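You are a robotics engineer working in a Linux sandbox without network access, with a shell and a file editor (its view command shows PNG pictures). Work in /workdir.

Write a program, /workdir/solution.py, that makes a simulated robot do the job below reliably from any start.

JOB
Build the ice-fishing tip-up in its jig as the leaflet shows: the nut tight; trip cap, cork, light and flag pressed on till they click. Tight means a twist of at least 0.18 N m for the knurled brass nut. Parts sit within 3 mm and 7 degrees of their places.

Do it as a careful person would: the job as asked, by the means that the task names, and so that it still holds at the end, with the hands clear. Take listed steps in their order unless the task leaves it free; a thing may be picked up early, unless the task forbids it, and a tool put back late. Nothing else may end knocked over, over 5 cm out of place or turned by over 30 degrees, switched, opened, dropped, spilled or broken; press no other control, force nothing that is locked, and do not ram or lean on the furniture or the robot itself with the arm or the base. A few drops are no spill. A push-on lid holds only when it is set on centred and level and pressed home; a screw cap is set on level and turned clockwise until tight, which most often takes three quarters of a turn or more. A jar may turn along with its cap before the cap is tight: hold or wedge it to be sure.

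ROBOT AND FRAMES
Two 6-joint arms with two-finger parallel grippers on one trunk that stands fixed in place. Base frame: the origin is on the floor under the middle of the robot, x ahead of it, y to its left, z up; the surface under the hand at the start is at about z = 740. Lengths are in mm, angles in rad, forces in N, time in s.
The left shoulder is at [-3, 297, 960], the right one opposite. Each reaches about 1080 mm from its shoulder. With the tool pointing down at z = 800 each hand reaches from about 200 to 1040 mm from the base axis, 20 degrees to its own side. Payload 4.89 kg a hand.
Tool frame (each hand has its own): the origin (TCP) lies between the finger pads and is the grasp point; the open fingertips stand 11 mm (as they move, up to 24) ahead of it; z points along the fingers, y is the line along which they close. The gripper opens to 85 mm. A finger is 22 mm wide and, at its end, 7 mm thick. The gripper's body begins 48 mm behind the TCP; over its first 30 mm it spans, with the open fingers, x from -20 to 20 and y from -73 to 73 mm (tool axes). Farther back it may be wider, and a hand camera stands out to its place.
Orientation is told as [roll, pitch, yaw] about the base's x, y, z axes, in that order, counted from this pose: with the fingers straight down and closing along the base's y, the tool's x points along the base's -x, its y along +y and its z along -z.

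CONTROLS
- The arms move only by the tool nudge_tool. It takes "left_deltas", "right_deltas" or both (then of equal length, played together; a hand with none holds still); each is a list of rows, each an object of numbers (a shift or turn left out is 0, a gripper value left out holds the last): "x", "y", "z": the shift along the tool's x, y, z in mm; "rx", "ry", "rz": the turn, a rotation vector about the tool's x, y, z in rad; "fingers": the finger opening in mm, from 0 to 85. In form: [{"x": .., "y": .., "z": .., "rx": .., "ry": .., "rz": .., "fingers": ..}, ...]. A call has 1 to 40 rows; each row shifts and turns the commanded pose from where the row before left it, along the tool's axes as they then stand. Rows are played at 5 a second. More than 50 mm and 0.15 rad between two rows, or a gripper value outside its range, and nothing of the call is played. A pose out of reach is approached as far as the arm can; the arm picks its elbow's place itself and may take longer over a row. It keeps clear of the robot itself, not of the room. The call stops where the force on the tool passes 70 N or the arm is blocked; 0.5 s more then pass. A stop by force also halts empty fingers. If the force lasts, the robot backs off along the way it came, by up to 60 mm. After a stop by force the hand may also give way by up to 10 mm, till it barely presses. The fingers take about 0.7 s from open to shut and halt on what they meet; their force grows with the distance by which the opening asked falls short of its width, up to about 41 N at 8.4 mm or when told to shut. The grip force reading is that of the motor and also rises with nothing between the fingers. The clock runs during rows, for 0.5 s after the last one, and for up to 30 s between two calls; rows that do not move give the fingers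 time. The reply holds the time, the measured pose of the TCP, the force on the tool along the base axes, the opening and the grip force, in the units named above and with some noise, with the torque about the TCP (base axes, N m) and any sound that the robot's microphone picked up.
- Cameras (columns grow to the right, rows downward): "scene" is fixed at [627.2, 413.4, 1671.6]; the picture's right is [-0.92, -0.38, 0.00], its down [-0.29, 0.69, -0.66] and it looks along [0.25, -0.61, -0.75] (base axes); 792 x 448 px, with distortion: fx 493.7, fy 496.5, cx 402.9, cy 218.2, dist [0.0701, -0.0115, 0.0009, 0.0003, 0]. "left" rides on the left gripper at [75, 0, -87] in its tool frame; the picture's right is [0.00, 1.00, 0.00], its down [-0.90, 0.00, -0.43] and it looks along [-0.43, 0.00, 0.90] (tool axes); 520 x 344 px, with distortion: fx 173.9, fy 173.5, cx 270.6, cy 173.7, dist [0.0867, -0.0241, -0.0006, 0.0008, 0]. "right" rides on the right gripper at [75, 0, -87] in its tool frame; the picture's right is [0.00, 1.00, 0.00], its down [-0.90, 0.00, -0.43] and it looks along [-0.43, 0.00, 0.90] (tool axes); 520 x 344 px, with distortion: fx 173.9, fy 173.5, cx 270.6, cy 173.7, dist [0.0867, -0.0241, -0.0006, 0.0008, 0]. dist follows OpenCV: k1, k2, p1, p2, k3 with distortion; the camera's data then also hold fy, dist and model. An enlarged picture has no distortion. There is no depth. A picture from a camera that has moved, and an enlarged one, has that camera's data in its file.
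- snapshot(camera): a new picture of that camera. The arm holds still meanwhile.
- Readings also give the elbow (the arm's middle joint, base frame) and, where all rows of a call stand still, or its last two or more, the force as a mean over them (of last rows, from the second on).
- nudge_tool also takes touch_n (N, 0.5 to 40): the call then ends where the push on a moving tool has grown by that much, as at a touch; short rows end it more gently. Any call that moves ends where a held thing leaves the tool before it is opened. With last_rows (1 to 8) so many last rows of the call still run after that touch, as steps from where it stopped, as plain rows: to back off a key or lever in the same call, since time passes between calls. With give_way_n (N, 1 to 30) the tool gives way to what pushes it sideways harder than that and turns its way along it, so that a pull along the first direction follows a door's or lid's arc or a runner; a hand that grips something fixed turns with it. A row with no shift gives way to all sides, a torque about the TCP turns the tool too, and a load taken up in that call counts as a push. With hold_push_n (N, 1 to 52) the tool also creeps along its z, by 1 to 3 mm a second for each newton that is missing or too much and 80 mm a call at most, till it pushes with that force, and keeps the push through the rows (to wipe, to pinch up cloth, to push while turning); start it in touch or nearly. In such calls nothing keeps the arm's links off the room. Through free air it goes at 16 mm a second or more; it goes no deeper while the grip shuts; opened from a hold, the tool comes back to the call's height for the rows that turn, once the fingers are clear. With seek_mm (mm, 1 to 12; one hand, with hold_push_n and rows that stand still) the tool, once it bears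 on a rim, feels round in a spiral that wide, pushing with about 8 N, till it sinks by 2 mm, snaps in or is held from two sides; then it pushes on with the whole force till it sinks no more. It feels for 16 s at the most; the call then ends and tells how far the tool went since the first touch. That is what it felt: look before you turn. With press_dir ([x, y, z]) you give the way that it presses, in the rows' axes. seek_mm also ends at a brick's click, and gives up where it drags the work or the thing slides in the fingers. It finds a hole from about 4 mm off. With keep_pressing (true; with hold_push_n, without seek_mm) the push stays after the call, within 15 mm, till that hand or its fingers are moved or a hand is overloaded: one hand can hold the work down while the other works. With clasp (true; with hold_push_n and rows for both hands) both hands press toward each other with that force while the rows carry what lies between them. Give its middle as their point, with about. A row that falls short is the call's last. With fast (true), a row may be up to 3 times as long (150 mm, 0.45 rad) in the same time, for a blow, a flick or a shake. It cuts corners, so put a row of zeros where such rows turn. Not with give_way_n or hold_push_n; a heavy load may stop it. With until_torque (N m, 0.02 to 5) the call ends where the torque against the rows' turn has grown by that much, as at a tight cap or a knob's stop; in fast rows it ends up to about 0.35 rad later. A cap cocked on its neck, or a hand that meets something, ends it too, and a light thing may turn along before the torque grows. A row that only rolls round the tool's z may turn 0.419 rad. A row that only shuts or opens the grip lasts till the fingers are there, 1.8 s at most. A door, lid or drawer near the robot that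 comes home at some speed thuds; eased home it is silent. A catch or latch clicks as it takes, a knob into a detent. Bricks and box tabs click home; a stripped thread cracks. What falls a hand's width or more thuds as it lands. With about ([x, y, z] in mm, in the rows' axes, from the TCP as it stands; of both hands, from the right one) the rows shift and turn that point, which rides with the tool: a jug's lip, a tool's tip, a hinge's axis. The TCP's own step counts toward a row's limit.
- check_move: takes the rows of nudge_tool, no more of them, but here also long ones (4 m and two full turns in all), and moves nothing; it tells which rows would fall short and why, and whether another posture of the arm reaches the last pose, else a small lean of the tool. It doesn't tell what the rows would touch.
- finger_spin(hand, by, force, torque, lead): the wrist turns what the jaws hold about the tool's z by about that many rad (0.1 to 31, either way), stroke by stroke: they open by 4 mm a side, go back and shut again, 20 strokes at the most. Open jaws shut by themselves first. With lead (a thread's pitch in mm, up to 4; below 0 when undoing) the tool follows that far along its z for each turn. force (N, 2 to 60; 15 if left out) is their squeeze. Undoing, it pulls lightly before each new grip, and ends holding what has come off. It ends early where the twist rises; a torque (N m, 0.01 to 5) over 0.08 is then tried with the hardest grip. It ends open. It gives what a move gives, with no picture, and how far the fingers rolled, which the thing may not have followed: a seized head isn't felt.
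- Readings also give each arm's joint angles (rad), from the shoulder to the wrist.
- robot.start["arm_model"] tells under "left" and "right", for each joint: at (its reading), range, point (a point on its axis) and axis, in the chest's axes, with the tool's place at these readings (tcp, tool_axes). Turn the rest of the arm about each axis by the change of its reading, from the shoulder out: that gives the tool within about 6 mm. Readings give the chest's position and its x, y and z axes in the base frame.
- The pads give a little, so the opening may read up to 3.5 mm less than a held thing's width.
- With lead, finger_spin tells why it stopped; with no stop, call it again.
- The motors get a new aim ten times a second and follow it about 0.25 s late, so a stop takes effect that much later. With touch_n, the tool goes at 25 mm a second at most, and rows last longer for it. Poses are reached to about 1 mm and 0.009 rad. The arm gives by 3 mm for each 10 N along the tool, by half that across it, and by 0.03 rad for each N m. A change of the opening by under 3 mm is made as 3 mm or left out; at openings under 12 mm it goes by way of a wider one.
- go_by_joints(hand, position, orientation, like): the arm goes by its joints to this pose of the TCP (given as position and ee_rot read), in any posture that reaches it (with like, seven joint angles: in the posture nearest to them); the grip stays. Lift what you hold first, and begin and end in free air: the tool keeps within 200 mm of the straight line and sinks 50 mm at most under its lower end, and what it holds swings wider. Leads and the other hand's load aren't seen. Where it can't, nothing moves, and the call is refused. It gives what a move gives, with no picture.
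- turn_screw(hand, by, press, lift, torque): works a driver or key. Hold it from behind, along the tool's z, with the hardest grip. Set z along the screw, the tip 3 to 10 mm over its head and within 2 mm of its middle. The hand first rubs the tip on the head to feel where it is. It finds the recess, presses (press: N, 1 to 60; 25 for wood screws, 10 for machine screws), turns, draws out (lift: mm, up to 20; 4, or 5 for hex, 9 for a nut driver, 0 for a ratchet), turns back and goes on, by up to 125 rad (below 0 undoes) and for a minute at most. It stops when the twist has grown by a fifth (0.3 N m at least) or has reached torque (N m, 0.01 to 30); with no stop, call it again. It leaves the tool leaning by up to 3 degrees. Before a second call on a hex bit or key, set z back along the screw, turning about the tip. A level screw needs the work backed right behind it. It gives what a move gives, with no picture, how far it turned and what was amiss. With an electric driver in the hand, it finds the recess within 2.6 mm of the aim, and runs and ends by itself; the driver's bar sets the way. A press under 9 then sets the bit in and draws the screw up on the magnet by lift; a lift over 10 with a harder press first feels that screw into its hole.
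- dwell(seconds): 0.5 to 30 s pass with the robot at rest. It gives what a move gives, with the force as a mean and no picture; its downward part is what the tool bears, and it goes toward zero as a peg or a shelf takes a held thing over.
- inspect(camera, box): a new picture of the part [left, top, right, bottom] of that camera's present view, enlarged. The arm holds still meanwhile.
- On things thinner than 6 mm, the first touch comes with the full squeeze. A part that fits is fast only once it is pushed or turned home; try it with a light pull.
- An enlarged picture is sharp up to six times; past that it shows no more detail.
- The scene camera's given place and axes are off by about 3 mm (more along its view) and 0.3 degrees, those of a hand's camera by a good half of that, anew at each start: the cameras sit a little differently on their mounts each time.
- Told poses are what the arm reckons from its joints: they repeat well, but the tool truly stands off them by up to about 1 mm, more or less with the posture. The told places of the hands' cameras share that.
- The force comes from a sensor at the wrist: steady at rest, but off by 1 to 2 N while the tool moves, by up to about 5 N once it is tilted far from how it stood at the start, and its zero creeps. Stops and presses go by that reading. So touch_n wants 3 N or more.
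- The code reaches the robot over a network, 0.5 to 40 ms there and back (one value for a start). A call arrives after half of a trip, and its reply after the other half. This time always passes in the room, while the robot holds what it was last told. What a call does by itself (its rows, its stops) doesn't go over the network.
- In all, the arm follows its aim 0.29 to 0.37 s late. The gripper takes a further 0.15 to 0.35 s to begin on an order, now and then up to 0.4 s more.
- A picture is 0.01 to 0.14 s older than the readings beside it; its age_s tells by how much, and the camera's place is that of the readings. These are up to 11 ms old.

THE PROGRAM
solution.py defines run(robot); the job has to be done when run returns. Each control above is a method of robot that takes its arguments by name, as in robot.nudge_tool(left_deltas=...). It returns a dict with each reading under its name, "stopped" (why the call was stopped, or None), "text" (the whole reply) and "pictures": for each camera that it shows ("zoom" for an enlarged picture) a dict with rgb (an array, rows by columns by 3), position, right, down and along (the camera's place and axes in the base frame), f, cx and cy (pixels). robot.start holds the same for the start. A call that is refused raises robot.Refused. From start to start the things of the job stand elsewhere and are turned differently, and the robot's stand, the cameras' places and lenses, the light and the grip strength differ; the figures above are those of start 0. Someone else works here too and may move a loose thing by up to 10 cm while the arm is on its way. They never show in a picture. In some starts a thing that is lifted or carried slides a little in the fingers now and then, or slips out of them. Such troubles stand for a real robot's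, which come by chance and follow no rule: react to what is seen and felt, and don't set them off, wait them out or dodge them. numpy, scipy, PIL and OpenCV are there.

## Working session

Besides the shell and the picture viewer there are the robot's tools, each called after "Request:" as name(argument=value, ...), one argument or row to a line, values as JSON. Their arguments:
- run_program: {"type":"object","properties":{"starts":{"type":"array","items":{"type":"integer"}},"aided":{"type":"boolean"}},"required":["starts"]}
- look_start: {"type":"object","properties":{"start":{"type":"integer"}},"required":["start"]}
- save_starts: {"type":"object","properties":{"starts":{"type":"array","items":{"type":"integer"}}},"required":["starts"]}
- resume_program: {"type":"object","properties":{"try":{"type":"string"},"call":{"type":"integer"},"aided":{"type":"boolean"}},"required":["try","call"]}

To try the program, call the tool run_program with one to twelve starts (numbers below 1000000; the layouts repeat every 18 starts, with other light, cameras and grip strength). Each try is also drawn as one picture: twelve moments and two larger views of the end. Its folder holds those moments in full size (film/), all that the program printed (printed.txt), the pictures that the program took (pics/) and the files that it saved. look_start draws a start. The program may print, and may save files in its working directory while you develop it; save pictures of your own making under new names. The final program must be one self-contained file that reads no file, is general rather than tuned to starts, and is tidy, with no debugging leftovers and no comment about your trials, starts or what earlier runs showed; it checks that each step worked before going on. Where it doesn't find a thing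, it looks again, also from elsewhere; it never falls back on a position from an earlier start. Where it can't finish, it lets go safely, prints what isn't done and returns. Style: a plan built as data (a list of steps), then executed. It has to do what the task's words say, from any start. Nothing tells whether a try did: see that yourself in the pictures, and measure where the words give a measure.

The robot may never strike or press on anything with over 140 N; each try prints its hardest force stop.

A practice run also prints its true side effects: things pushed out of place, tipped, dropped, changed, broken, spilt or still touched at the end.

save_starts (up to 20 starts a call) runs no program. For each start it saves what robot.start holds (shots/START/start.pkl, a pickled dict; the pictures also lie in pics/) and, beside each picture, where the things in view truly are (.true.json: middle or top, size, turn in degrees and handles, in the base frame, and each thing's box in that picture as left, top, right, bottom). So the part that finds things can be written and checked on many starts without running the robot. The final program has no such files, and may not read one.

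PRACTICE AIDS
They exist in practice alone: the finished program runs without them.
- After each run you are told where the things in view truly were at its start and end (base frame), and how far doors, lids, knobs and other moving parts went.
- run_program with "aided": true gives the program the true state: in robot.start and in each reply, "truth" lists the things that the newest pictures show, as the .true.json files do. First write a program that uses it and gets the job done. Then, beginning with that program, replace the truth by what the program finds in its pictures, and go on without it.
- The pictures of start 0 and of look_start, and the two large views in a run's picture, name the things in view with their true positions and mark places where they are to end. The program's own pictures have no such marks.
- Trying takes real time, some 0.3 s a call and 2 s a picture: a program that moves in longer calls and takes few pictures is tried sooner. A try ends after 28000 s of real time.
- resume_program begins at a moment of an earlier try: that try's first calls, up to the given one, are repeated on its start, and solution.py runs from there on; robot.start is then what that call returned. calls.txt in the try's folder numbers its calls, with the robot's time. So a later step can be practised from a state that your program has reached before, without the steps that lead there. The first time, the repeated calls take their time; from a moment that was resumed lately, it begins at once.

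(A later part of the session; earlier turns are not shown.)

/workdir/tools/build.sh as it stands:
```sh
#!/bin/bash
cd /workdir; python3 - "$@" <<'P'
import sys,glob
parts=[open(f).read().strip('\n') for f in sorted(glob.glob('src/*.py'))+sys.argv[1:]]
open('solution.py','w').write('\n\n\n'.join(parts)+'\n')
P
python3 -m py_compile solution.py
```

```bash
cd /workdir; for s in 541 542 543 547 548 552 553 554 555 556 557 558; do echo "== $s"; grep -h "INJECT drop" runs/048_start$s/log.txt | sed 's/INJECT drop //' | tr '\n' ';'; echo; grep -c thud runs/048_start$s/log.txt; done; grep -n "> take\|INJECT\|Setback\|thud\|STEP" runs/048_start554/log.txt | cut -c1-170 | head -60
```

```text
== 541
spool shaft at share 0.37 [ 860. -378. 1060.];pale cross stick at share 0.00 [709.  61. 824.];black trip cap at share 0.00 [ 652. -651.  832.];
1
== 542
line spool at share 0.00 [ 668. -564.  822.];pale cross stick at share 0.75 [650.   5. 915.];red signal flag at share 0.27 [ 791. -382.  882.];
2
== 543
black trip cap at share 0.00 [ 796. -244.  824.];line spool at share 1.00 [ 888. -232.  939.];orange flag stick at share 0.95 [ 864. -234.  952.];knurled brass nut at share 0.78 [ 872. -258. 1012.];
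3
== 547
orange flag stick at share 0.82 [ 618. -214.  928.];spool shaft at share 0.80 [ 765. -184. 1018.];pale cross stick at share 0.62 [ 698. -120.  987.];black trip cap at share 0.34 [ 925. -270.  828.];
3
== 548
spool shaft at share 0.00 [ 910. -461.  953.];line spool at share 0.00 [ 781. -155.  822.];orange flag stick at share 0.36 [818.  -4. 935.];
0
== 552
spool shaft at share 0.00 [ 910. -460.  953.];black guide tube at share 0.00 [ 691. -262.  841.];pale cross stick at share 0.00 [659.  57. 825.];knurled brass nut at share 0.61 [ 857. -331.  943.];
0
== 553
spool shaft at share 0.29 [ 861. -431. 1058.];red drag washer at share 0.00 [869.   4. 836.];orange flag stick at share 0.81 [ 844. -217. 1004.];hook cork at share 0.55 [ 850. -388.  964.];
2
== 554
spool shaft at share 0.32 [ 860. -498. 1060.];line spool at share 0.29 [ 809. -544.  916.];black guide tube at share 0.35 [ 733. -503.  911.];orange flag stick at share 0.14 [ 998. -227.  918.];
4
== 555
spool shaft at share 0.00 [ 911. -460.  952.];line spool at share 0.32 [ 975. -291.  884.];hook cork at share 0.99 [ 939. -234.  926.];red signal flag at share 0.00 [ 947. -676.  826.];
1
== 556
red signal flag at share 0.11 [ 754. -405.  864.];line spool at share 0.93 [ 889. -286.  959.];red drag washer at share 0.83 [ 892. -270.  969.];orange flag stick at share 0.00 [ 793. -223.  825.];
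2
== 557
spool shaft at share 0.00 [ 910. -510.  953.];red drag washer at share 0.41 [ 888. -136.  913.];pale cross stick at share 0.00 [ 759. -181.  826.];red signal flag at share 0.86 [ 785. -334.  951.];
3
== 558
line spool at share 0.00 [ 981. -274.  824.];orange flag stick at share 0.00 [804.   2. 824.];hook cork at share 0.00 [ 732. -337.  826.];
0
53:> take red signal flag cost 0.9 w21 tilt 3/5 slide 0.0 goal [ 795.8 -423.8  752.8] [520s]
64:INJECT will drop ['black guide tube', 'line spool', 'orange flag stick', 'spool shaft']
72:STEP 0 spool shaft call 85
78:> take spool shaft cost 0.1 w8 tilt 8/7 slide 0.0 goal [ 890.  -335.2  744.8] [562s]
89:INJECT drop spool shaft at share 0.32 [ 860. -498. 1060.]
90:  100  n1 f16  t=250 p=[860.3, -497.9, 1060.3] F=[0.2, 0.3, 0.6] w=16.4 heard: thud
92:PRINT Setback: injected drop.
169:> take spool shaft cost 6.0 w8 tilt 0/15 slide 4.0 goal [ 785.3 -686.9  755.9] [1278s]
191:> take spool shaft cost 2.0 w8 tilt 45/49 slide 0.0 goal [ 890.  -335.2  744.8] [1327s]
216:STEP 1 line spool call 257
228:> take line spool cost 1.7 w58 tilt 30/30 slide 4.0 goal [ 889.7 -335.7  774.5] [1403s]
241:INJECT drop line spool at share 0.29 [ 809. -544.  916.]
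242:  283  n1 f66  t=764 p=[809.4, -544.4, 915.9] F=[-0.3, -0.6, 0.1] w=66.8 heard: thud
244:PRINT Setback: injected drop.
263:> take line spool cost 1.7 w58 tilt 30/30 slide 4.0 goal [ 889.7 -335.7  774.5] [1452s]
286:STEP 2 red drag washer call 326
291:> take red drag washer cost 2.5 w28 tilt 30/30 slide 12.0 goal [ 889.8 -335.7  810.8] [1499s]
314:STEP 3 black guide tube call 350
319:> take black guide tube cost 0.8 w18 tilt 23/22 slide 0.0 goal [ 889.8 -335.4  814.8] [1542s]
331:INJECT drop black guide tube at share 0.35 [ 733. -503.  911.]
332:  365  n1 f26  t=941 p=[733.0, -502.9, 910.9] F=[-0.7, 0.0, 0.7] w=25.6 heard: thud
334:PRINT Setback: injected drop.
353:> take black guide tube cost 3.9 w18 tilt 38/52 slide 0.0 goal [ 889.8 -335.4  814.8] [1584s]
376:STEP 4 pale cross stick call 408
381:> take pale cross stick cost 0.6 w22 tilt 1/0 slide 0.0 goal [ 889.8 -335.3  850.8] [1625s]
404:STEP 5 orange flag stick call 432
409:> take orange flag stick cost 3.8 w22 skew tilt 27/23 slide 0.0 goal [ 759.6 -185.1  740. ] [1670s]
421:INJECT drop orange flag stick at share 0.14 [ 998. -227.  918.]
422:  447  n1 f31  t=1107 p=[997.5, -226.7, 919.0] F=[-1.0, 0.0, -0.2] w=30.8 heard: thud
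424:PRINT Setback: injected drop.
453:> take orange flag stick cost 3.0 w20 tilt 38/38 slide 0.0 goal [ 754.  -212.7  751. ] [1780s]
475:> take orange flag stick cost 7.2 w20 tilt 15/55 slide 4.0 goal [ 748.5 -249.5  746.5] [1820s]
507:> take orange flag stick cost 0.8 w22 tilt 1/0 slide 0.0 goal [ 889.9 -335.3  850.8] [1878s]
531:STEP 6 steel top washer call 549
536:> take steel top washer cost 2.5 w22 tilt 15/15 slide 12.0 goal [ 890.1 -335.4  870.8] [1920s]
561:STEP 7 knurled brass nut call 575
566:> take knurled brass nut cost 0.2 w28 tilt 15/15 slide 0.0 goal [ 789.9 -592.   740. ] [1964s]
588:> take knurled brass nut cost 1.4 w28 tilt 0/0 slide 0.0 goal [ 890.2 -335.2  874.8] [1984s]
620:STEP 8 black trip cap call 626
625:> take black trip cap cost 1.0 w16 tilt 8/7 slide 0.0 goal [ 890.2 -335.2  894.3] [2224s]
649:STEP 9 hook cork call 651
665:> take hook cork cost 1.8 w36 tilt 4/4 slide 0.0 goal [ 686.5 -318.3  748. ] [2287s]
686:> take hook cork cost 3.3 w20 tilt 53/33 slide 0.0 goal [ 952.9 -335.4  856.9] [2310s]
711:STEP 10 green strike light call 708
720:> take green strike light cost 1.7 w16 tilt 0/0 slide 0.0 goal [ 807.1 -559.6  749.3] [2367s]
743:> take green strike light cost 3.8 w18 tilt 60/31 slide 0.0 goal [ 995.7 -335.5  856.7] [2394s]
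767:STEP 11 red signal flag call 757
775:> take red signal flag cost 2.5 w21 tilt 45/48 slide 0.0 goal [ 785.9 -334.9  857.6] [2441s]
```

```bash
cd /workdir; grep -n "> take\|INJECT\|Setback\|thud\|STEP" runs/048_start547/log.txt | cut -c1-170 | head -50
```

```text
53:> take orange flag stick cost 0.7 w22 tilt 0/0 slide 0.0 goal [ 683.9 -216.6  740. ] [520s]
62:INJECT will drop ['pale cross stick', 'spool shaft', 'orange flag stick', 'black trip cap']
64:INJECT drop orange flag stick at share 0.82 [ 618. -214.  928.]
65:  80  n1 f30  t=208 p=[618.1, -214.1, 927.8] F=[-0.1, 0.2, 0.1] w=30.0 heard: thud
67:PRINT Setback: injected drop.
71:STEP 0 spool shaft call 84
77:> take spool shaft cost 0.1 w8 tilt 15/15 slide 0.0 goal [ 795.1 -173.2  745.7] [575s]
87:INJECT drop spool shaft at share 0.80 [ 765. -184. 1018.]
88:  98  n1 f16  t=251 p=[765.5, -184.3, 1018.3] F=[0.0, 0.4, 0.5] w=16.0 heard: thud
90:PRINT Setback: injected drop.
148:> take spool shaft cost 1.7 w8 tilt 38/39 slide 0.0 goal [ 795.1 -173.2  745.7] [1037s]
184:STEP 1 line spool call 204
190:> take line spool cost 2.1 w58 tilt 30/30 slide 4.0 goal [ 795.  -172.9  775.4] [1128s]
216:STEP 2 red drag washer call 232
221:> take red drag washer cost 2.3 w28 tilt 30/30 slide 12.0 goal [ 795.3 -172.9  811.7] [1198s]
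246:STEP 3 black guide tube call 258
251:> take black guide tube cost 0.8 w18 tilt 23/23 slide 0.0 goal [ 795.5 -172.9  815.7] [1241s]
274:STEP 4 pale cross stick call 282
279:> take pale cross stick cost 0.5 w22 tilt 0/0 slide 0.0 goal [ 795.4 -173.1  851.7] [1278s]
289:INJECT drop pale cross stick at share 0.62 [ 698. -120.  987.]
290:  295  n1 f30  t=746 p=[697.6, -120.4, 987.1] F=[-0.3, 0.1, -0.7] w=30.0 heard: thud
292:PRINT Setback: injected drop.
311:> take pale cross stick cost 7.4 w22 tilt 8/54 slide 4.0 goal [496.4  25.9 760.4] [1350s]
319:PRINT Setback: the pale cross stick has slipped out.
331:> take pale cross stick cost 7.6 w22 tilt 8/54 slide 4.0 goal [496.4  25.9 760.4] [1405s]
355:> take pale cross stick cost 7.4 w20 tilt 8/54 slide 4.0 goal [494.3  25.4 746.5] [1469s]
376:> take pale cross stick cost 0.5 w22 tilt 0/0 slide 0.0 goal [ 795.4 -173.1  851.7] [1498s]
401:STEP 5 orange flag stick call 398
406:> take orange flag stick cost 0.7 w22 tilt 0/0 slide 0.0 goal [ 795.4 -172.9  851.7] [1542s]
432:STEP 6 steel top washer call 425
437:> take steel top washer cost 3.4 w22 tilt 8/8 slide 12.0 goal [ 795.4 -172.9  871.7] [1586s]
460:STEP 7 knurled brass nut call 449
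465:> take knurled brass nut cost 0.2 w28 tilt 23/22 slide 0.0 goal [ 804.1 -457.1  740. ] [1630s]
488:> take knurled brass nut cost 1.3 w28 tilt 0/0 slide 0.0 goal [ 795.4 -173.2  875.7] [1653s]
518:STEP 8 black trip cap call 499
523:> take black trip cap cost 3.1 w4 tilt 12/12 slide 0.0 goal [ 774.  -321.8  740. ] [1882s]
535:INJECT drop black trip cap at share 0.34 [ 925. -270.  828.]
538:PRINT Setback: injected drop.
554:> take black trip cap cost 12.5 w68 tilt 15/58 slide 2.0 goal [ 804.8 -445.   742.7] [1929s]
575:> take black trip cap cost 1.2 w16 tilt 1/0 slide 0.0 goal [ 795.3 -173.1  895.2] [1968s]
599:STEP 9 hook cork call 571
607:> take hook cork cost 2.8 w20 tilt 38/48 slide 0.0 goal [ 838.8 -128.4  858. ] [2011s]
631:STEP 10 green strike light call 600
639:> take green strike light cost 4.6 w18 skew tilt 38/38 slide 0.0 goal [ 821.3 -474.4  749.3] [2058s]
661:> take green strike light cost 4.5 w18 tilt 53/38 slide 0.0 goal [868.2 -98.4 857.9] [2080s]
687:STEP 11 red signal flag call 649
695:> take red signal flag cost 0.7 w21 tilt 1/0 slide 0.0 goal [ 839.3 -513.4  752.8] [2141s]
716:> take red signal flag cost 2.8 w21 tilt 45/47 slide 0.0 goal [ 721.5 -247.9  857.2] [2159s]
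```

```bash
cd /workdir; sed -n 89,170p runs/048_start554/log.txt | grep -v "^  [0-9]" | cut -c1-200; echo; sed -n 87,150p runs/048_start547/log.txt | grep -v "^  [0-9]" | cut -c1-200; for s in 541 548 552 553 555 557; do echo == $s; awk '/INJECT drop spool shaft/{p=1} /STEP 1/{p=0} p' runs/048_start$s/log.txt | grep -v "^  [0-9]" | grep "confirm\|take" | cut -c1-200; done
```

```text
INJECT drop spool shaft at share 0.32 [ 860. -498. 1060.]
PRINT Setback: injected drop.
FIT 6 seat shaft moved [0. 0. 0.] [ 0. -0. -0.] edge 0.06/0.04 at [ 890.  -335.2  744.8] err [ 39.9 276.8  74. ] yaw 0.1/154.0 NOT FOUND
> locate spool shaft [582s]
FIT 7 confirm shaft moved [2.  2.7 4.9] [-0.  0. -0.] edge 0.05/0.02 at [ 862.7 -496.2  745. ] err [ 12.8 116.3  74.2] n1 score 0.00 up [-0. -0.  1.]
> search  [594s]
FIT 8 confirm shaft moved [ 0.8 -0.6 -1.9] [ 7.7 13.4  1.6] edge 0.52/0.50 at [ 879.4 -539.9  757.5] err [-0.7 -0.7 -0.8] n4 score 0.45 up [-0.7  0.7 -0.1]
FIT 9 confirm shaft moved [-1.1  1.3  0. ] [  0.1   0.  179.3] edge 0.13/0.07 at [ 854.  -614.3  755.3] err [-30.4 -73.4  -0.1] n2 score 0.13 up [-1.  -0.  -0.1]
> search  [677s]
FIT 10 confirm shaft moved [ 6.3 11.4  7.9] [41.8  0.5 15.8] edge 0.12/0.04 at [1211.8 -356.4  816.9] err [292.8 243.7  29.8] n6 score 0.12 up [-0.9  0.2 -0.5]
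FIT 11 confirm shaft moved [28.9  2.7 23.9] [ 17.6 -11.4  -3.6] edge 0.15/0.14 at [1293.1 -280.6  800. ] err [377.1 288.7  40.2] n2 score 0.13 up [-0.6  0.8 -0.1]
FIT 12 confirm shaft moved [30.4 -2.7 19.9] [   5.2  -29.  -163.9] edge 0.37/0.28 at [ 754.  -424.7  886.5] err [-127.1  208.9   66.9] n4 score 0.32 up [-0.1  0.5 -0.9]
FIT 13 confirm shaft moved [-1.5  2.   0.1] [0.  0.1 2.4] edge 0.06/0.03 at [1152.6 -383.3  748.5] err [233.  221.1  35.8] n2 score 0.06 up [-0.4  0.8  0.5]
FIT 14 confirm shaft moved [11.3  1.4 13.6] [  -8.5  -32.2 -173.3] edge 0.29/0.24 at [1141.2 -360.7  889.1] err [327.7 250.9  68.8] n2 score 0.25 up [-0.4  0.2 -0.9]
> search  [807s]
FIT 15 confirm shaft moved [-2.1  0.9 -0.2] [ 6.3 13.6 -0.4] edge 0.48/0.48 at [ 878.8 -539.5  756.9] err [-1.6 -0.4  0.6] n10 score 0.50 up [-0.7  0.7 -0.1]
FIT 16 confirm shaft moved [17.8  4.  39.8] [18.1 18.8 -7. ] edge 0.18/0.16 at [1277.8 -277.8  783.1] err [366.3 289.9  56.2] n2 score 0.16 up [-0.8  0.5  0.3]
> search  [1085s]
FIT 17 confirm shaft moved [-2.6  0.7  0.2] [ 5.4 14.  -0.4] edge 0.46/0.44 at [ 878.6 -539.6  757.4] err [-1.7 -0.5  0.7] n12 score 0.49 up [-0.7  0.7 -0.1]
> take spool shaft cost 6.0 w8 tilt 0/15 slide 4.0 goal [ 785.3 -686.9  755.9] [1278s]

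INJECT drop spool shaft at share 0.80 [ 765. -184. 1018.]
PRINT Setback: injected drop.
FIT 6 seat shaft moved [0. 0. 0.] [ 0. -0.  0.] edge 0.15/0.14 at [ 795.1 -173.2  745.7] err [ 90.9 129.6  57. ] yaw 44.9/50.0 NOT FOUND
> locate spool shaft [598s]
FIT 7 confirm shaft moved [1.6 0.  5. ] [ 0.  -0.1  0.6] edge 0.16/0.13 at [ 768.3 -183.9  745. ] err [ 63.9 118.9  56.2] n1 score 0.16 up [0. 0. 1.]
> search  [610s]
FIT 8 confirm shaft moved [-0.6 -1.1 -0. ] [11.2 38.3 -2.8] edge 0.09/0.07 at [ 673.7 -479.7  755.8] err [  -7.9 -100.9  -17.8] n2 score 0.00 up [-0.3  0.9 -0.1]
FIT 9 confirm shaft moved [ 1.   1.9 -0.2] [15.7 12.2  0.1] edge 0.17/0.14 at [ 597.7 -425.3  755.3] err [-44.6 -72.8 -18.1] n4 score 0.00 up [-0.9  0.3 -0.1]
> search  [677s]
FIT 10 confirm shaft moved [ -6.6 -13.4  -7.6] [ 24.4 -19.2  25.8] edge 0.30/0.26 at [ 617.4 -433.6  769.1] err [-44.6 -63.5   4.6] n12 score 0.27 up [-0.4  0.9  0. ]
FIT 11 confirm shaft moved [ 2.4 -0.1  2.1] [-5.9 -1.5 10. ] edge 0.08/0.08 at [ 602.4 -366.8  869.1] err [-54.7 -50.6  38.6] n2 score 0.12 up [-0.4  0.5 -0.8]
FIT 12 confirm shaft moved [-0.2  1.   0.7] [  0.    0.  179.1] edge 0.12/0.08 at [864.4 -60.9 750.2] err [147.7 304.9  28.8] n2 score 0.09 up [-0.4  0.7  0.6]
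FIT 13 confirm shaft moved [0. 0. 0.] [ 0. -0.  0.] edge 0.00/0.00 at [1095.8  159.6  751.7] err [348.4 402.1  10.9] n4 score 0.00 up [-0.5  0.8  0.3]
FIT 14 confirm shaft moved [ 1.5 -0.9  1.9] [ 7.9 -4.   4.8] edge 0.08/0.04 at [857.4  69.2 750.4] err [216.1 341.2  19.7] n2 score 0.00 up [-0.3  0.8  0.5]
FIT 15 confirm shaft moved [-2.8 -2.5  2.2] [-3.6 -9.3 -1.2] edge 0.14/0.11 at [ 657.  -434.4  755.1] err [-18.4 -57.7  -7.5] n2 score 0.13 up [-0.6  0.8  0.1]
> search  [818s]
FIT 16 confirm shaft moved [-2.3  1.4  0.1] [ -1.  -17.6  10.9] edge 0.01/0.01 at [976.9 173.4 749.6] err [269.6 406.5  18.8] n2 score 0.00 up [-0.2  0.9  0.5]
FIT 17 confirm shaft moved [0. 0. 0.] [ 0. -0.  0.] edge 0.00/0.00 at [1095.8  159.6  751.7] err [348.4 402.1  10.9] n2 score 0.00 up [-0.5  0.8  0.3]
FIT 18 confirm shaft moved [-0.8  0.6  1.2] [-22.9 -25.    6.4] edge 0.67/0.62 at [ 752.3 -245.9  748.5] err [-1.8 -1.4 -0.8] n2 score 0.58 up [0.1 1.  0.2]
> take spool shaft cost 1.7 w8 tilt 38/39 slide 0.0 goal [ 795.1 -173.2  745.7] [1037s]
== 541
FIT 7 confirm shaft moved [ 0.1 -0.1  0.3] [-0.1  0.2 -0.4] edge 0.84/0.52 at [ 860.5 -377.7  740.3] err [0.3 0.1 0.6] n1 score 0.81 up [0. 0. 1.]
> take spool shaft cost 0.1 w8 tilt 0/0 slide 0.0 goal [ 890.2 -235.1  745.3] [481s]
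== 548
FIT 7 confirm shaft moved [-0.8  0.8  5. ] [-0.1  0.   0.2] edge 0.73/0.38 at [ 909.1 -460.   745. ] err [-1.  -1.1  0.2] n1 score 0.73 up [0. 0. 1.]
> take spool shaft cost 0.1 w8 tilt 0/0 slide 0.0 goal [ 889.2 -236.2  745.7] [382s]
== 552
FIT 7 confirm shaft moved [0.2 0.  4.9] [-0.   0.2 -0. ] edge 0.78/0.60 at [ 910.  -459.7  745. ] err [0.6 0.1 0.2] n1 score 0.78 up [0. 0. 1.]
> take spool shaft cost 0.1 w8 tilt 0/0 slide 0.0 goal [ 890.  -235.   744.6] [448s]
== 553
FIT 7 confirm shaft moved [-0.1  0.4  1.6] [-0.   0.2 -0.5] edge 0.80/0.60 at [ 861.5 -429.9  741.7] err [ 0.2 -0.4  1.9] n1 score 0.76 up [0. 0. 1.]
> take spool shaft cost 0.1 w8 tilt 0/0 slide 0.0 goal [ 890.5 -234.9  744.5] [456s]
== 555
FIT 5 confirm shaft moved [ 0.  -0.1  4.9] [ 0.   0.1 -0.2] edge 0.74/0.36 at [ 910.9 -459.2  745. ] err [0.7 0.4 0.2] n1 score 0.74 up [0. 0. 1.]
> take spool shaft cost 0.2 w8 tilt 0/0 slide 0.0 goal [ 890.5 -234.2  746. ] [403s]
== 557
FIT 7 confirm shaft moved [0.3 0.4 5. ] [-0.   0.1 -0.3] edge 0.81/0.75 at [ 910.9 -509.9  745. ] err [ 0.6 -0.1  0.3] n1 score 0.81 up [0. 0. 1.]
> take spool shaft cost 0.1 w8 tilt 0/0 slide 0.0 goal [ 890.7 -284.8  744.8] [361s]
```

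```bash
cd /workdir; bash tools/build.sh; sed -n 1,40p solution.py; grep -n "^CAP" -A9 solution.py; grep -nEi "open\(|pickle|truth|debug|trial|start [0-9]|layout|todo:|/workdir" solution.py; awk 'length>130' solution.py | wc -l; python3 -m pyflakes solution.py 2>&1 | head; wc -l solution.py; cp solution.py exp/solution_049.py; cp -r src exp/src_049
```

```text
import heapq
import itertools
import math
from dataclasses import dataclass, field, replace
from functools import cached_property, lru_cache, partial

import cv2
import numpy as np
from scipy.spatial.transform import Rotation

# ---------------------------------------------------------------------------
# Frames. A pose is a 4 x 4 matrix; lengths are in mm, turns in degrees.
# ---------------------------------------------------------------------------

X, Y, Z = np.eye(3)
FINGERS_DOWN = np.diag([-1.0, 1.0, -1.0, 1.0])


def unit(v):
    return v / np.maximum(np.linalg.norm(v, axis=-1, keepdims=True), 1e-9)


def shift(x=0.0, y=0.0, z=0.0):
    pose = np.eye(4)
    pose[:3, 3] = x, y, z
    return pose


def turn(axis, degrees=1.0):
    pose = np.eye(4)
    pose[:3, :3] = cv2.Rodrigues(np.asarray(axis, float) * math.radians(degrees))[0]
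    return pose


def inverse(pose):
    return np.linalg.inv(pose)


def cross(a, b):
    return np.array([a[1] * b[2] - a[2] * b[1], a[2] * b[0] - a[0] * b[2], a[0] * b[1] - a[1] * b[0]])
421:CAP = Thing("black trip cap", Shape([
422-    Round((0, 17.7), 16, "black"), Round((-34, 34), 3.2, "steel", pose=shift(z=14.4) @ ON_SIDE)], 2.5),
423-    (Rest(UPRIGHT, 180), Rest(UPSIDE_DOWN, 180), Rest(turn(X, 90))),
424-    tuple(Grip(shift(z=10) @ turn(Z, a) @ turn(Y, -90), 16.0) for a in (0, -15, 15)) + grip_ends(18)
425-    + tuple(Grip(shift(z=z) @ turn(Z, 90 + a) @ turn(Y, -90), width, builds=False)
426-            for z, width, angles in ((14.4, 68.0, [0]), (4, 16.0, range(-10, 11, 5))) for a in angles)
427-    + tuple(Grip(shift(x, 0, 14.4) @ turn(X, a), 4.0, builds=False) for x in (-23, 23) for a in range(0, 180, 10)),
428-    180, leanings=(Rest(turn(X, 20)),))
429-CORK = Thing("hook cork", Shape([Round((0, 14.2), 5.8, "pale"), Round((14.2, 35.8), (18.2, 20.5), "pale")], 2.5),
430-             (Rest(turn(Y, 86)), Rest(UPSIDE_DOWN, 0)),
2
python3.13: No module named pyflakes
2416 solution.py
```

Request:
run_program(
  starts=[612,613,614,615,616,617,618,619,620,621,622,623],
)

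```text
start 612: the program ran to its end; ended at 1272 s after 521 calls; force stops 0; side effects: none; picture: runs/049_start612/film.png
truly, at the start (base frame, mm): spool shaft middle [910.0, -460.0, 824.0], turned -90.0 degrees; line spool middle [983.0, -267.0, 758.0], turned -64.0 degrees; red drag washer middle [870.0, 10.0, 756.0], turned -90.0 degrees; black guide tube middle [778.0, -403.0, 758.0], turned -75.0 degrees; pale cross stick middle [664.0, -103.0, 750.0], turned 100.0 degrees; orange flag stick middle [798.0, -26.0, 750.0], turned 76.0 degrees; steel top washer middle [870.0, 65.0, 756.0], turned -90.0 degrees; knurled brass nut middle [976.0, -386.0, 747.0], turned -80.0 degrees; black trip cap middle [956.0, -677.0, 749.0], turned 109.0 degrees; red signal flag middle [886.0, -724.0, 746.0], turned -23.0 degrees; green strike light middle [672.0, -324.0, 749.0], turned -155.0 degrees; hook cork middle [755.0, -338.0, 749.0], turned 11.0 degrees
truly, at the end (base frame, mm): spool shaft middle [890.0, -235.0, 825.0], turned -91.0 degrees; line spool middle [890.0, -235.0, 793.0], turned -124.0 degrees; red drag washer middle [890.0, -235.0, 813.0], turned 177.0 degrees; black guide tube middle [890.0, -236.0, 833.0], turned -78.0 degrees; pale cross stick middle [890.0, -235.0, 861.0], turned 90.0 degrees; orange flag stick middle [890.0, -236.0, 861.0], turned 180.0 degrees; steel top washer middle [890.0, -236.0, 873.0], turned 180.0 degrees; knurled brass nut middle [890.0, -235.0, 882.0], turned -156.0 degrees; black trip cap middle [890.0, -235.0, 904.0], turned -179.0 degrees; red signal flag middle [765.0, -236.0, 921.0], turned -180.0 degrees; green strike light middle [995.0, -236.0, 881.0], turned 178.0 degrees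; hook cork middle [952.0, -236.0, 875.0], turned -86.0 degrees
Setback: the knurled brass nut has moved.
Setback: there is no way to take the knurled brass nut.
The tip-up is built.

start 613: the program ran to its end; ended at 1242 s after 454 calls; force stops 0; side effects: none; picture: runs/049_start613/film.png
truly, at the start (base frame, mm): spool shaft middle [910.0, -460.0, 824.0], turned -90.0 degrees; line spool middle [975.0, -147.0, 758.0], turned -72.0 degrees; red drag washer middle [870.0, 10.0, 756.0], turned -90.0 degrees; black guide tube middle [833.0, -438.0, 758.0], turned -7.0 degrees; pale cross stick middle [700.0, 35.0, 750.0], turned 70.0 degrees; orange flag stick middle [782.0, 69.0, 750.0], turned 90.0 degrees; steel top washer middle [870.0, 65.0, 756.0], turned -90.0 degrees; knurled brass nut middle [742.0, -513.0, 747.0], turned 40.0 degrees; black trip cap middle [650.0, -625.0, 749.0], turned 95.0 degrees; red signal flag middle [704.0, -613.0, 750.0], turned -78.0 degrees; green strike light middle [866.0, -306.0, 754.0], turned -5.0 degrees; hook cork middle [977.0, -369.0, 749.0], turned 153.0 degrees
truly, at the end (base frame, mm): spool shaft middle [890.0, -235.0, 825.0], turned -93.0 degrees; line spool middle [891.0, -235.0, 793.0], turned -163.0 degrees; red drag washer middle [891.0, -235.0, 813.0], turned -171.0 degrees; black guide tube middle [890.0, -236.0, 833.0], turned 20.0 degrees; pale cross stick middle [890.0, -235.0, 861.0], turned 90.0 degrees; orange flag stick middle [890.0, -235.0, 861.0], turned -180.0 degrees; steel top washer middle [890.0, -235.0, 873.0], turned -177.0 degrees; knurled brass nut middle [890.0, -235.0, 882.0], turned 30.0 degrees; black trip cap middle [890.0, -235.0, 904.0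], turned 0.0 degrees; red signal flag middle [765.0, -235.0, 921.0], turned 179.0 degrees; green strike light middle [995.0, -234.0, 881.0], turned -154.0 degrees; hook cork middle [952.0, -235.0, 875.0], turned -167.0 degrees
Setback: the line spool has moved.
The tip-up is built.

start 614: the program ran to its end; ended at 1030 s after 413 calls; force stops 0; side effects: none; picture: runs/049_start614/film.png
truly, at the start (base frame, mm): spool shaft middle [910.0, -460.0, 824.0], turned -90.0 degrees; line spool middle [667.0, -564.0, 758.0], turned 9.0 degrees; red drag washer middle [870.0, 10.0, 756.0], turned -90.0 degrees; black guide tube middle [783.0, -583.0, 758.0], turned 165.0 degrees; pale cross stick middle [961.0, -50.0, 750.0], turned -84.0 degrees; orange flag stick middle [772.0, 4.0, 750.0], turned 89.0 degrees; steel top washer middle [870.0, 65.0, 756.0], turned -90.0 degrees; knurled brass nut middle [772.0, -318.0, 747.0], turned -90.0 degrees; black trip cap middle [950.0, -400.0, 749.0], turned 161.0 degrees; red signal flag middle [774.0, -419.0, 746.0], turned -116.0 degrees; green strike light middle [745.0, -544.0, 749.0], turned -179.0 degrees; hook cork middle [958.0, -283.0, 749.0], turned 24.0 degrees
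truly, at the end (base frame, mm): spool shaft middle [890.0, -235.0, 825.0], turned -91.0 degrees; line spool middle [890.0, -235.0, 793.0], turned 158.0 degrees; red drag washer middle [890.0, -236.0, 813.0], turned -152.0 degrees; black guide tube middle [890.0, -236.0, 833.0], turned -168.0 degrees; pale cross stick middle [889.0, -235.0, 861.0], turned 90.0 degrees; orange flag stick middle [890.0, -236.0, 861.0], turned -180.0 degrees; steel top washer middle [890.0, -236.0, 873.0], turned -174.0 degrees; knurled brass nut middle [890.0, -235.0, 882.0], turned -37.0 degrees; black trip cap middle [890.0, -235.0, 904.0], turned 180.0 degrees; red signal flag middle [765.0, -237.0, 921.0], turned -176.0 degrees; green strike light middle [994.0, -235.0, 881.0], turned -150.0 degrees; hook cork middle [952.0, -235.0, 875.0], turned -117.0 degrees
The tip-up is built.

start 615: the program ran to its end; ended at 1127 s after 428 calls; force stops 0; side effects: none; picture: runs/049_start615/film.png
truly, at the start (base frame, mm): spool shaft middle [910.0, -460.0, 824.0], turned -90.0 degrees; line spool middle [706.0, -604.0, 758.0], turned 113.0 degrees; red drag washer middle [870.0, 10.0, 756.0], turned -90.0 degrees; black guide tube middle [728.0, -181.0, 758.0], turned -142.0 degrees; pale cross stick middle [683.0, 133.0, 750.0], turned 66.0 degrees; orange flag stick middle [783.0, 23.0, 750.0], turned -93.0 degrees; steel top washer middle [869.0, 56.0, 756.0], turned -90.0 degrees; knurled brass nut middle [845.0, -442.0, 747.0], turned -146.0 degrees; black trip cap middle [795.0, -246.0, 749.0], turned -175.0 degrees; red signal flag middle [980.0, -663.0, 746.0], turned -21.0 degrees; green strike light middle [866.0, -626.0, 749.0], turned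 66.0 degrees; hook cork middle [643.0, -307.0, 749.0], turned 168.0 degrees
truly, at the end (base frame, mm): spool shaft middle [890.0, -235.0, 825.0], turned -92.0 degrees; line spool middle [889.0, -235.0, 793.0], turned -99.0 degrees; red drag washer middle [889.0, -235.0, 813.0], turned -93.0 degrees; black guide tube middle [890.0, -235.0, 833.0], turned -145.0 degrees; pale cross stick middle [890.0, -235.0, 861.0], turned 90.0 degrees; orange flag stick middle [890.0, -236.0, 861.0], turned -180.0 degrees; steel top washer middle [890.0, -236.0, 873.0], turned 180.0 degrees; knurled brass nut middle [890.0, -235.0, 882.0], turned -159.0 degrees; black trip cap middle [890.0, -235.0, 904.0], turned -179.0 degrees; red signal flag middle [765.0, -236.0, 921.0], turned -179.0 degrees; green strike light middle [995.0, -235.0, 881.0], turned 153.0 degrees; hook cork middle [952.0, -235.0, 875.0], turned 170.0 degrees
The tip-up is built.

start 616: the program ran to its end; ended at 1070 s after 421 calls; force stops 0; side effects: none; picture: runs/049_start616/film.png
truly, at the start (base frame, mm): spool shaft middle [910.0, -510.0, 824.0], turned -90.0 degrees; line spool middle [779.0, -445.0, 758.0], turned -78.0 degrees; red drag washer middle [870.0, -40.0, 756.0], turned -90.0 degrees; black guide tube middle [808.0, -542.0, 758.0], turned -161.0 degrees; pale cross stick middle [662.0, -73.0, 750.0], turned -100.0 degrees; orange flag stick middle [814.0, -3.0, 750.0], turned -92.0 degrees; steel top washer middle [870.0, 15.0, 756.0], turned -90.0 degrees; knurled brass nut middle [984.0, -400.0, 747.0], turned -24.0 degrees; black trip cap middle [652.0, -591.0, 749.0], turned 53.0 degrees; red signal flag middle [735.0, -612.0, 746.0],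 turned 67.0 degrees; green strike light middle [790.0, -343.0, 749.0], turned 93.0 degrees; hook cork middle [725.0, -297.0, 749.0], turned 32.0 degrees
truly, at the end (base frame, mm): spool shaft middle [890.0, -285.0, 825.0], turned -93.0 degrees; line spool middle [890.0, -285.0, 793.0], turned 70.0 degrees; red drag washer middle [889.0, -285.0, 813.0], turned 176.0 degrees; black guide tube middle [890.0, -284.0, 833.0], turned -164.0 degrees; pale cross stick middle [889.0, -285.0, 861.0], turned -90.0 degrees; orange flag stick middle [889.0, -285.0, 861.0], turned -179.0 degrees; steel top washer middle [889.0, -285.0, 873.0], turned 175.0 degrees; knurled brass nut middle [890.0, -285.0, 882.0], turned -108.0 degrees; black trip cap middle [889.0, -285.0, 904.0], turned 179.0 degrees; red signal flag middle [765.0, -288.0, 921.0], turned -175.0 degrees; green strike light middle [994.0, -283.0, 882.0], turned 180.0 degrees; hook cork middle [951.0, -284.0, 875.0], turned -169.0 degrees
The tip-up is built.

start 617: the program ran to its end; ended at 1295 s after 537 calls; force stops 0; side effects: none; picture: runs/049_start617/film.png
truly, at the start (base frame, mm): spool shaft middle [910.0, -460.0, 824.0], turned -90.0 degrees; line spool middle [780.0, -513.0, 758.0], turned 164.0 degrees; red drag washer middle [870.0, 10.0, 756.0], turned -90.0 degrees; black guide tube middle [849.0, -637.0, 758.0], turned -11.0 degrees; pale cross stick middle [735.0, 94.0, 750.0], turned 107.0 degrees; orange flag stick middle [1009.0, -127.0, 750.0], turned -108.0 degrees; steel top washer middle [870.0, 65.0, 756.0], turned -90.0 degrees; knurled brass nut middle [986.0, -568.0, 747.0], turned -88.0 degrees; black trip cap middle [708.0, -596.0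, 749.0], turned -133.0 degrees; red signal flag middle [805.0, -663.0, 746.0], turned 2.0 degrees; green strike light middle [802.0, -606.0, 749.0], turned 29.0 degrees; hook cork middle [703.0, -377.0, 749.0], turned -140.0 degrees
truly, at the end (base frame, mm): spool shaft middle [890.0, -235.0, 825.0], turned -93.0 degrees; line spool middle [890.0, -235.0, 793.0], turned -15.0 degrees; red drag washer middle [890.0, -235.0, 813.0], turned -158.0 degrees; black guide tube middle [890.0, -236.0, 833.0], turned 10.0 degrees; pale cross stick middle [890.0, -235.0, 861.0], turned -90.0 degrees; orange flag stick middle [890.0, -235.0, 861.0], turned 180.0 degrees; steel top washer middle [890.0, -235.0, 873.0], turned -179.0 degrees; knurled brass nut middle [890.0, -235.0, 882.0], turned -135.0 degrees; black trip cap middle [890.0, -235.0, 904.0], turned 178.0 degrees; red signal flag middle [766.0, -234.0, 921.0], turned -180.0 degrees; green strike light middle [996.0, -235.0, 881.0], turned 152.0 degrees; hook cork middle [952.0, -235.0, 875.0], turned 67.0 degrees
Setback: the line spool has moved.
The tip-up is built.

start 618: the program ran to its end; ended at 1177 s after 449 calls; force stops 0; side effects: none; picture: runs/049_start618/film.png
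truly, at the start (base frame, mm): spool shaft middle [910.0, -460.0, 824.0], turned -90.0 degrees; line spool middle [977.0, -455.0, 758.0], turned 70.0 degrees; red drag washer middle [870.0, 10.0, 756.0], turned -90.0 degrees; black guide tube middle [644.0, -475.0, 758.0], turned -150.0 degrees; pale cross stick middle [868.0, -81.0, 750.0], turned -174.0 degrees; orange flag stick middle [765.0, 88.0, 750.0], turned 108.0 degrees; steel top washer middle [870.0, 65.0, 756.0], turned -90.0 degrees; knurled brass nut middle [984.0, -641.0, 747.0], turned 33.0 degrees; black trip cap middle [783.0, -296.0, 749.0], turned -167.0 degrees; red signal flag middle [953.0, -671.0, 746.0], turned -160.0 degrees; green strike light middle [799.0, -678.0, 749.0], turned -50.0 degrees; hook cork middle [872.0, -299.0, 754.0], turned -178.0 degrees
truly, at the end (base frame, mm): spool shaft middle [890.0, -235.0, 825.0], turned -93.0 degrees; line spool middle [890.0, -235.0, 793.0], turned 98.0 degrees; red drag washer middle [890.0, -235.0, 813.0], turned 135.0 degrees; black guide tube middle [890.0, -235.0, 833.0], turned -124.0 degrees; pale cross stick middle [890.0, -235.0, 861.0], turned -90.0 degrees; orange flag stick middle [890.0, -235.0, 861.0], turned -180.0 degrees; steel top washer middle [890.0, -235.0, 873.0], turned -180.0 degrees; knurled brass nut middle [890.0, -235.0, 882.0], turned -10.0 degrees; black trip cap middle [890.0, -235.0, 904.0], turned -180.0 degrees; red signal flag middle [766.0, -236.0, 921.0], turned -177.0 degrees; green strike light middle [996.0, -235.0, 881.0], turned -150.0 degrees; hook cork middle [952.0, -235.0, 875.0], turned -7.0 degrees
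Setback: the hook cork wasn't grasped.
The tip-up is built.

start 619: the program ran to its end; ended at 1254 s after 488 calls; force stops 0; side effects: none; picture: runs/049_start619/film.png
truly, at the start (base frame, mm): spool shaft middle [969.0, -318.0, 824.0], turned -45.0 degrees; line spool middle [879.0, -131.0, 758.0], turned -12.0 degrees; red drag washer middle [608.0, -14.0, 756.0], turned -45.0 degrees; black guide tube middle [611.0, -325.0, 758.0], turned -37.0 degrees; pale cross stick middle [440.0, -21.0, 750.0], turned -51.0 degrees; orange flag stick middle [679.0, -160.0, 750.0], turned -81.0 degrees; steel top washer middle [579.0, 14.0, 756.0], turned -43.0 degrees; knurled brass nut middle [1009.0, -456.0, 747.0], turned 48.0 degrees; black trip cap middle [946.0, -263.0, 749.0], turned 13.0 degrees; red signal flag middle [896.0, -503.0, 746.0], turned 112.0 degrees; green strike light middle [1078.0, -483.0, 749.0], turned -107.0 degrees; hook cork middle [856.0, -357.0, 749.0], turned -166.0 degrees; tip-up leaflet middle [756.0, 157.0, 873.0], turned -47.0 degrees
truly, at the end (base frame, mm): line spool middle [795.0, -173.0, 793.0], turned -30.0 degrees; red drag washer middle [795.0, -173.0, 813.0], turned 13.0 degrees; black guide tube middle [795.0, -173.0, 833.0], turned -25.0 degrees; pale cross stick middle [795.0, -174.0, 861.0], turned -45.0 degrees; orange flag stick middle [795.0, -174.0, 861.0], turned -135.0 degrees; steel top washer middle [795.0, -174.0, 873.0], turned 20.0 degrees; knurled brass nut middle [795.0, -174.0, 882.0], turned 15.0 degrees; black trip cap middle [795.0, -174.0, 904.0], turned 45.0 degrees; red signal flag middle [707.0, -263.0, 920.0], turned -134.0 degrees; green strike light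 middle [869.0, -100.0, 882.0], turned 125.0 degrees; hook cork middle [839.0, -130.0, 875.0], turned -113.0 degrees
Setback: the part has slipped out on the way.
The tip-up is built.

start 620: the program ran to its end; ended at 1085 s after 454 calls; force stops 0; side effects: none; picture: runs/049_start620/film.png
truly, at the start (base frame, mm): spool shaft middle [910.0, -460.0, 824.0], turned -90.0 degrees; line spool middle [789.0, -154.0, 758.0], turned 142.0 degrees; red drag washer middle [870.0, 10.0, 756.0], turned -90.0 degrees; black guide tube middle [693.0, -399.0, 758.0], turned -24.0 degrees; pale cross stick middle [692.0, 13.0, 750.0], turned -99.0 degrees; orange flag stick middle [803.0, 77.0, 750.0], turned 98.0 degrees; steel top washer middle [870.0, 65.0, 756.0], turned -90.0 degrees; knurled brass nut middle [846.0, -651.0, 747.0], turned -170.0 degrees; black trip cap middle [975.0, -248.0, 749.0], turned -170.0 degrees; red signal flag middle [938.0, -687.0, 746.0], turned 131.0 degrees; green strike light middle [643.0, -538.0, 749.0], turned -65.0 degrees; hook cork middle [698.0, -305.0, 749.0], turned -155.0 degrees
truly, at the end (base frame, mm): spool shaft middle [890.0, -235.0, 825.0], turned -93.0 degrees; line spool middle [890.0, -235.0, 793.0], turned 139.0 degrees; red drag washer middle [890.0, -235.0, 813.0], turned -156.0 degrees; black guide tube middle [889.0, -235.0, 833.0], turned 3.0 degrees; pale cross stick middle [890.0, -235.0, 861.0], turned 90.0 degrees; orange flag stick middle [890.0, -235.0, 861.0], turned -180.0 degrees; steel top washer middle [890.0, -235.0, 873.0], turned 174.0 degrees; knurled brass nut middle [889.0, -235.0, 882.0], turned 154.0 degrees; black trip cap middle [889.0, -235.0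, 904.0], turned -180.0 degrees; red signal flag middle [765.0, -236.0, 920.0], turned -180.0 degrees; green strike light middle [995.0, -234.0, 882.0], turned 172.0 degrees; hook cork middle [952.0, -235.0, 875.0], turned -171.0 degrees
Setback: the orange flag stick has slipped out.
The tip-up is built.

start 621: the program ran to its end; ended at 969 s after 389 calls; force stops 0; side effects: none; picture: runs/049_start621/film.png
truly, at the start (base frame, mm): spool shaft middle [910.0, -460.0, 824.0], turned -90.0 degrees; line spool middle [792.0, -639.0, 758.0], turned -168.0 degrees; red drag washer middle [870.0, 10.0, 756.0], turned -90.0 degrees; black guide tube middle [787.0, -458.0, 758.0], turned 163.0 degrees; pale cross stick middle [759.0, 148.0, 750.0], turned 64.0 degrees; orange flag stick middle [757.0, -140.0, 750.0], turned -101.0 degrees; steel top washer middle [870.0, 65.0, 756.0], turned -90.0 degrees; knurled brass nut middle [701.0, -408.0, 747.0], turned -134.0 degrees; black trip cap middle [851.0, -476.0, 749.0], turned -76.0 degrees; red signal flag middle [889.0, -700.0, 746.0], turned -6.0 degrees; green strike light middle [797.0, -356.0, 749.0], turned 162.0 degrees; hook cork middle [986.0, -640.0, 749.0], turned -176.0 degrees
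truly, at the end (base frame, mm): spool shaft middle [890.0, -235.0, 825.0], turned -91.0 degrees; line spool middle [890.0, -234.0, 793.0], turned 11.0 degrees; red drag washer middle [890.0, -235.0, 813.0], turned -157.0 degrees; black guide tube middle [889.0, -236.0, 833.0], turned -169.0 degrees; pale cross stick middle [890.0, -236.0, 861.0], turned 90.0 degrees; orange flag stick middle [890.0, -236.0, 861.0], turned -180.0 degrees; steel top washer middle [890.0, -236.0, 873.0], turned -180.0 degrees; knurled brass nut middle [890.0, -235.0, 882.0], turned -115.0 degrees; black trip cap middle [890.0, -235.0, 904.0], turned 0.0 degrees; red signal flag middle [765.0, -236.0, 921.0], turned -180.0 degrees; green strike light middle [995.0, -235.0, 881.0], turned 150.0 degrees; hook cork middle [952.0, -235.0, 875.0], turned -158.0 degrees
The tip-up is built.

start 622: the program ran to its end; ended at 1350 s after 450 calls; force stops 0; side effects: none; picture: runs/049_start622/film.png
truly, at the start (base frame, mm): spool shaft middle [910.0, -460.0, 824.0], turned -90.0 degrees; line spool middle [739.0, -193.0, 758.0], turned -77.0 degrees; red drag washer middle [870.0, 10.0, 756.0], turned -90.0 degrees; black guide tube middle [714.0, -412.0, 758.0], turned -100.0 degrees; pale cross stick middle [673.0, 53.0, 750.0], turned 96.0 degrees; orange flag stick middle [790.0, 139.0, 750.0], turned 95.0 degrees; steel top washer middle [870.0, 65.0, 756.0], turned -90.0 degrees; knurled brass nut middle [758.0, -345.0, 747.0], turned -125.0 degrees; black trip cap middle [814.0, -360.0, 749.0], turned 82.0 degrees; red signal flag middle [1006.0, -545.0, 748.0], turned 92.0 degrees; green strike light middle [791.0, -671.0, 749.0], turned -22.0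 degrees; hook cork middle [932.0, -354.0, 749.0], turned -102.0 degrees
truly, at the end (base frame, mm): spool shaft middle [890.0, -235.0, 825.0], turned -93.0 degrees; line spool middle [890.0, -235.0, 793.0], turned 39.0 degrees; red drag washer middle [890.0, -235.0, 813.0], turned -162.0 degrees; black guide tube middle [890.0, -235.0, 833.0], turned -72.0 degrees; pale cross stick middle [890.0, -235.0, 861.0], turned 90.0 degrees; orange flag stick middle [890.0, -235.0, 861.0], turned 180.0 degrees; steel top washer middle [890.0, -235.0, 873.0], turned 179.0 degrees; knurled brass nut middle [890.0, -235.0, 882.0], turned -174.0 degrees; black trip cap middle [890.0, -235.0, 904.0], turned 0.0 degrees; red signal flag middle [765.0, -235.0, 921.0], turned -178.0 degrees; green strike light middle [995.0, -235.0, 881.0], turned -175.0 degrees; hook cork middle [952.0, -235.0, 875.0], turned -96.0 degrees
The tip-up is built.

start 623: the program ran to its end; ended at 1351 s after 452 calls; force stops 0; side effects: none; picture: runs/049_start623/film.png
truly, at the start (base frame, mm): spool shaft middle [910.0, -560.0, 824.0], turned -90.0 degrees; line spool middle [771.0, -512.0, 758.0], turned -163.0 degrees; red drag washer middle [870.0, -90.0, 756.0], turned -90.0 degrees; black guide tube middle [678.0, -545.0, 758.0], turned 133.0 degrees; pale cross stick middle [703.0, -90.0, 750.0], turned -64.0 degrees; orange flag stick middle [941.0, -30.0, 750.0], turned 93.0 degrees; steel top washer middle [870.0, -35.0, 756.0], turned -90.0 degrees; knurled brass nut middle [714.0, -591.0, 747.0], turned 175.0 degrees; black trip cap middle [782.0, -270.0, 749.0], turned -45.0 degrees; red signal flag middle [841.0, -494.0, 746.0], turned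 -138.0 degrees; green strike light middle [751.0, -378.0, 749.0], turned -80.0 degrees; hook cork middle [689.0, -478.0, 749.0], turned -80.0 degrees
truly, at the end (base frame, mm): spool shaft middle [890.0, -335.0, 825.0], turned -92.0 degrees; line spool middle [890.0, -335.0, 793.0], turned 75.0 degrees; red drag washer middle [890.0, -335.0, 813.0], turned 175.0 degrees; black guide tube middle [890.0, -335.0, 833.0], turned 160.0 degrees; pale cross stick middle [890.0, -336.0, 861.0], turned -90.0 degrees; orange flag stick middle [890.0, -336.0, 861.0], turned -180.0 degrees; steel top washer middle [890.0, -336.0, 873.0], turned 166.0 degrees; knurled brass nut middle [890.0, -335.0, 882.0], turned 158.0 degrees; black trip cap middle [890.0, -335.0, 904.0], turned -1.0 degrees; red signal flag middle [765.0, -336.0, 921.0], turned -180.0 degrees; green strike light middle [995.0, -335.0, 881.0], turned -179.0 degrees; hook cork middle [952.0, -335.0, 875.0], turned -156.0 degrees
The tip-up is built.
```

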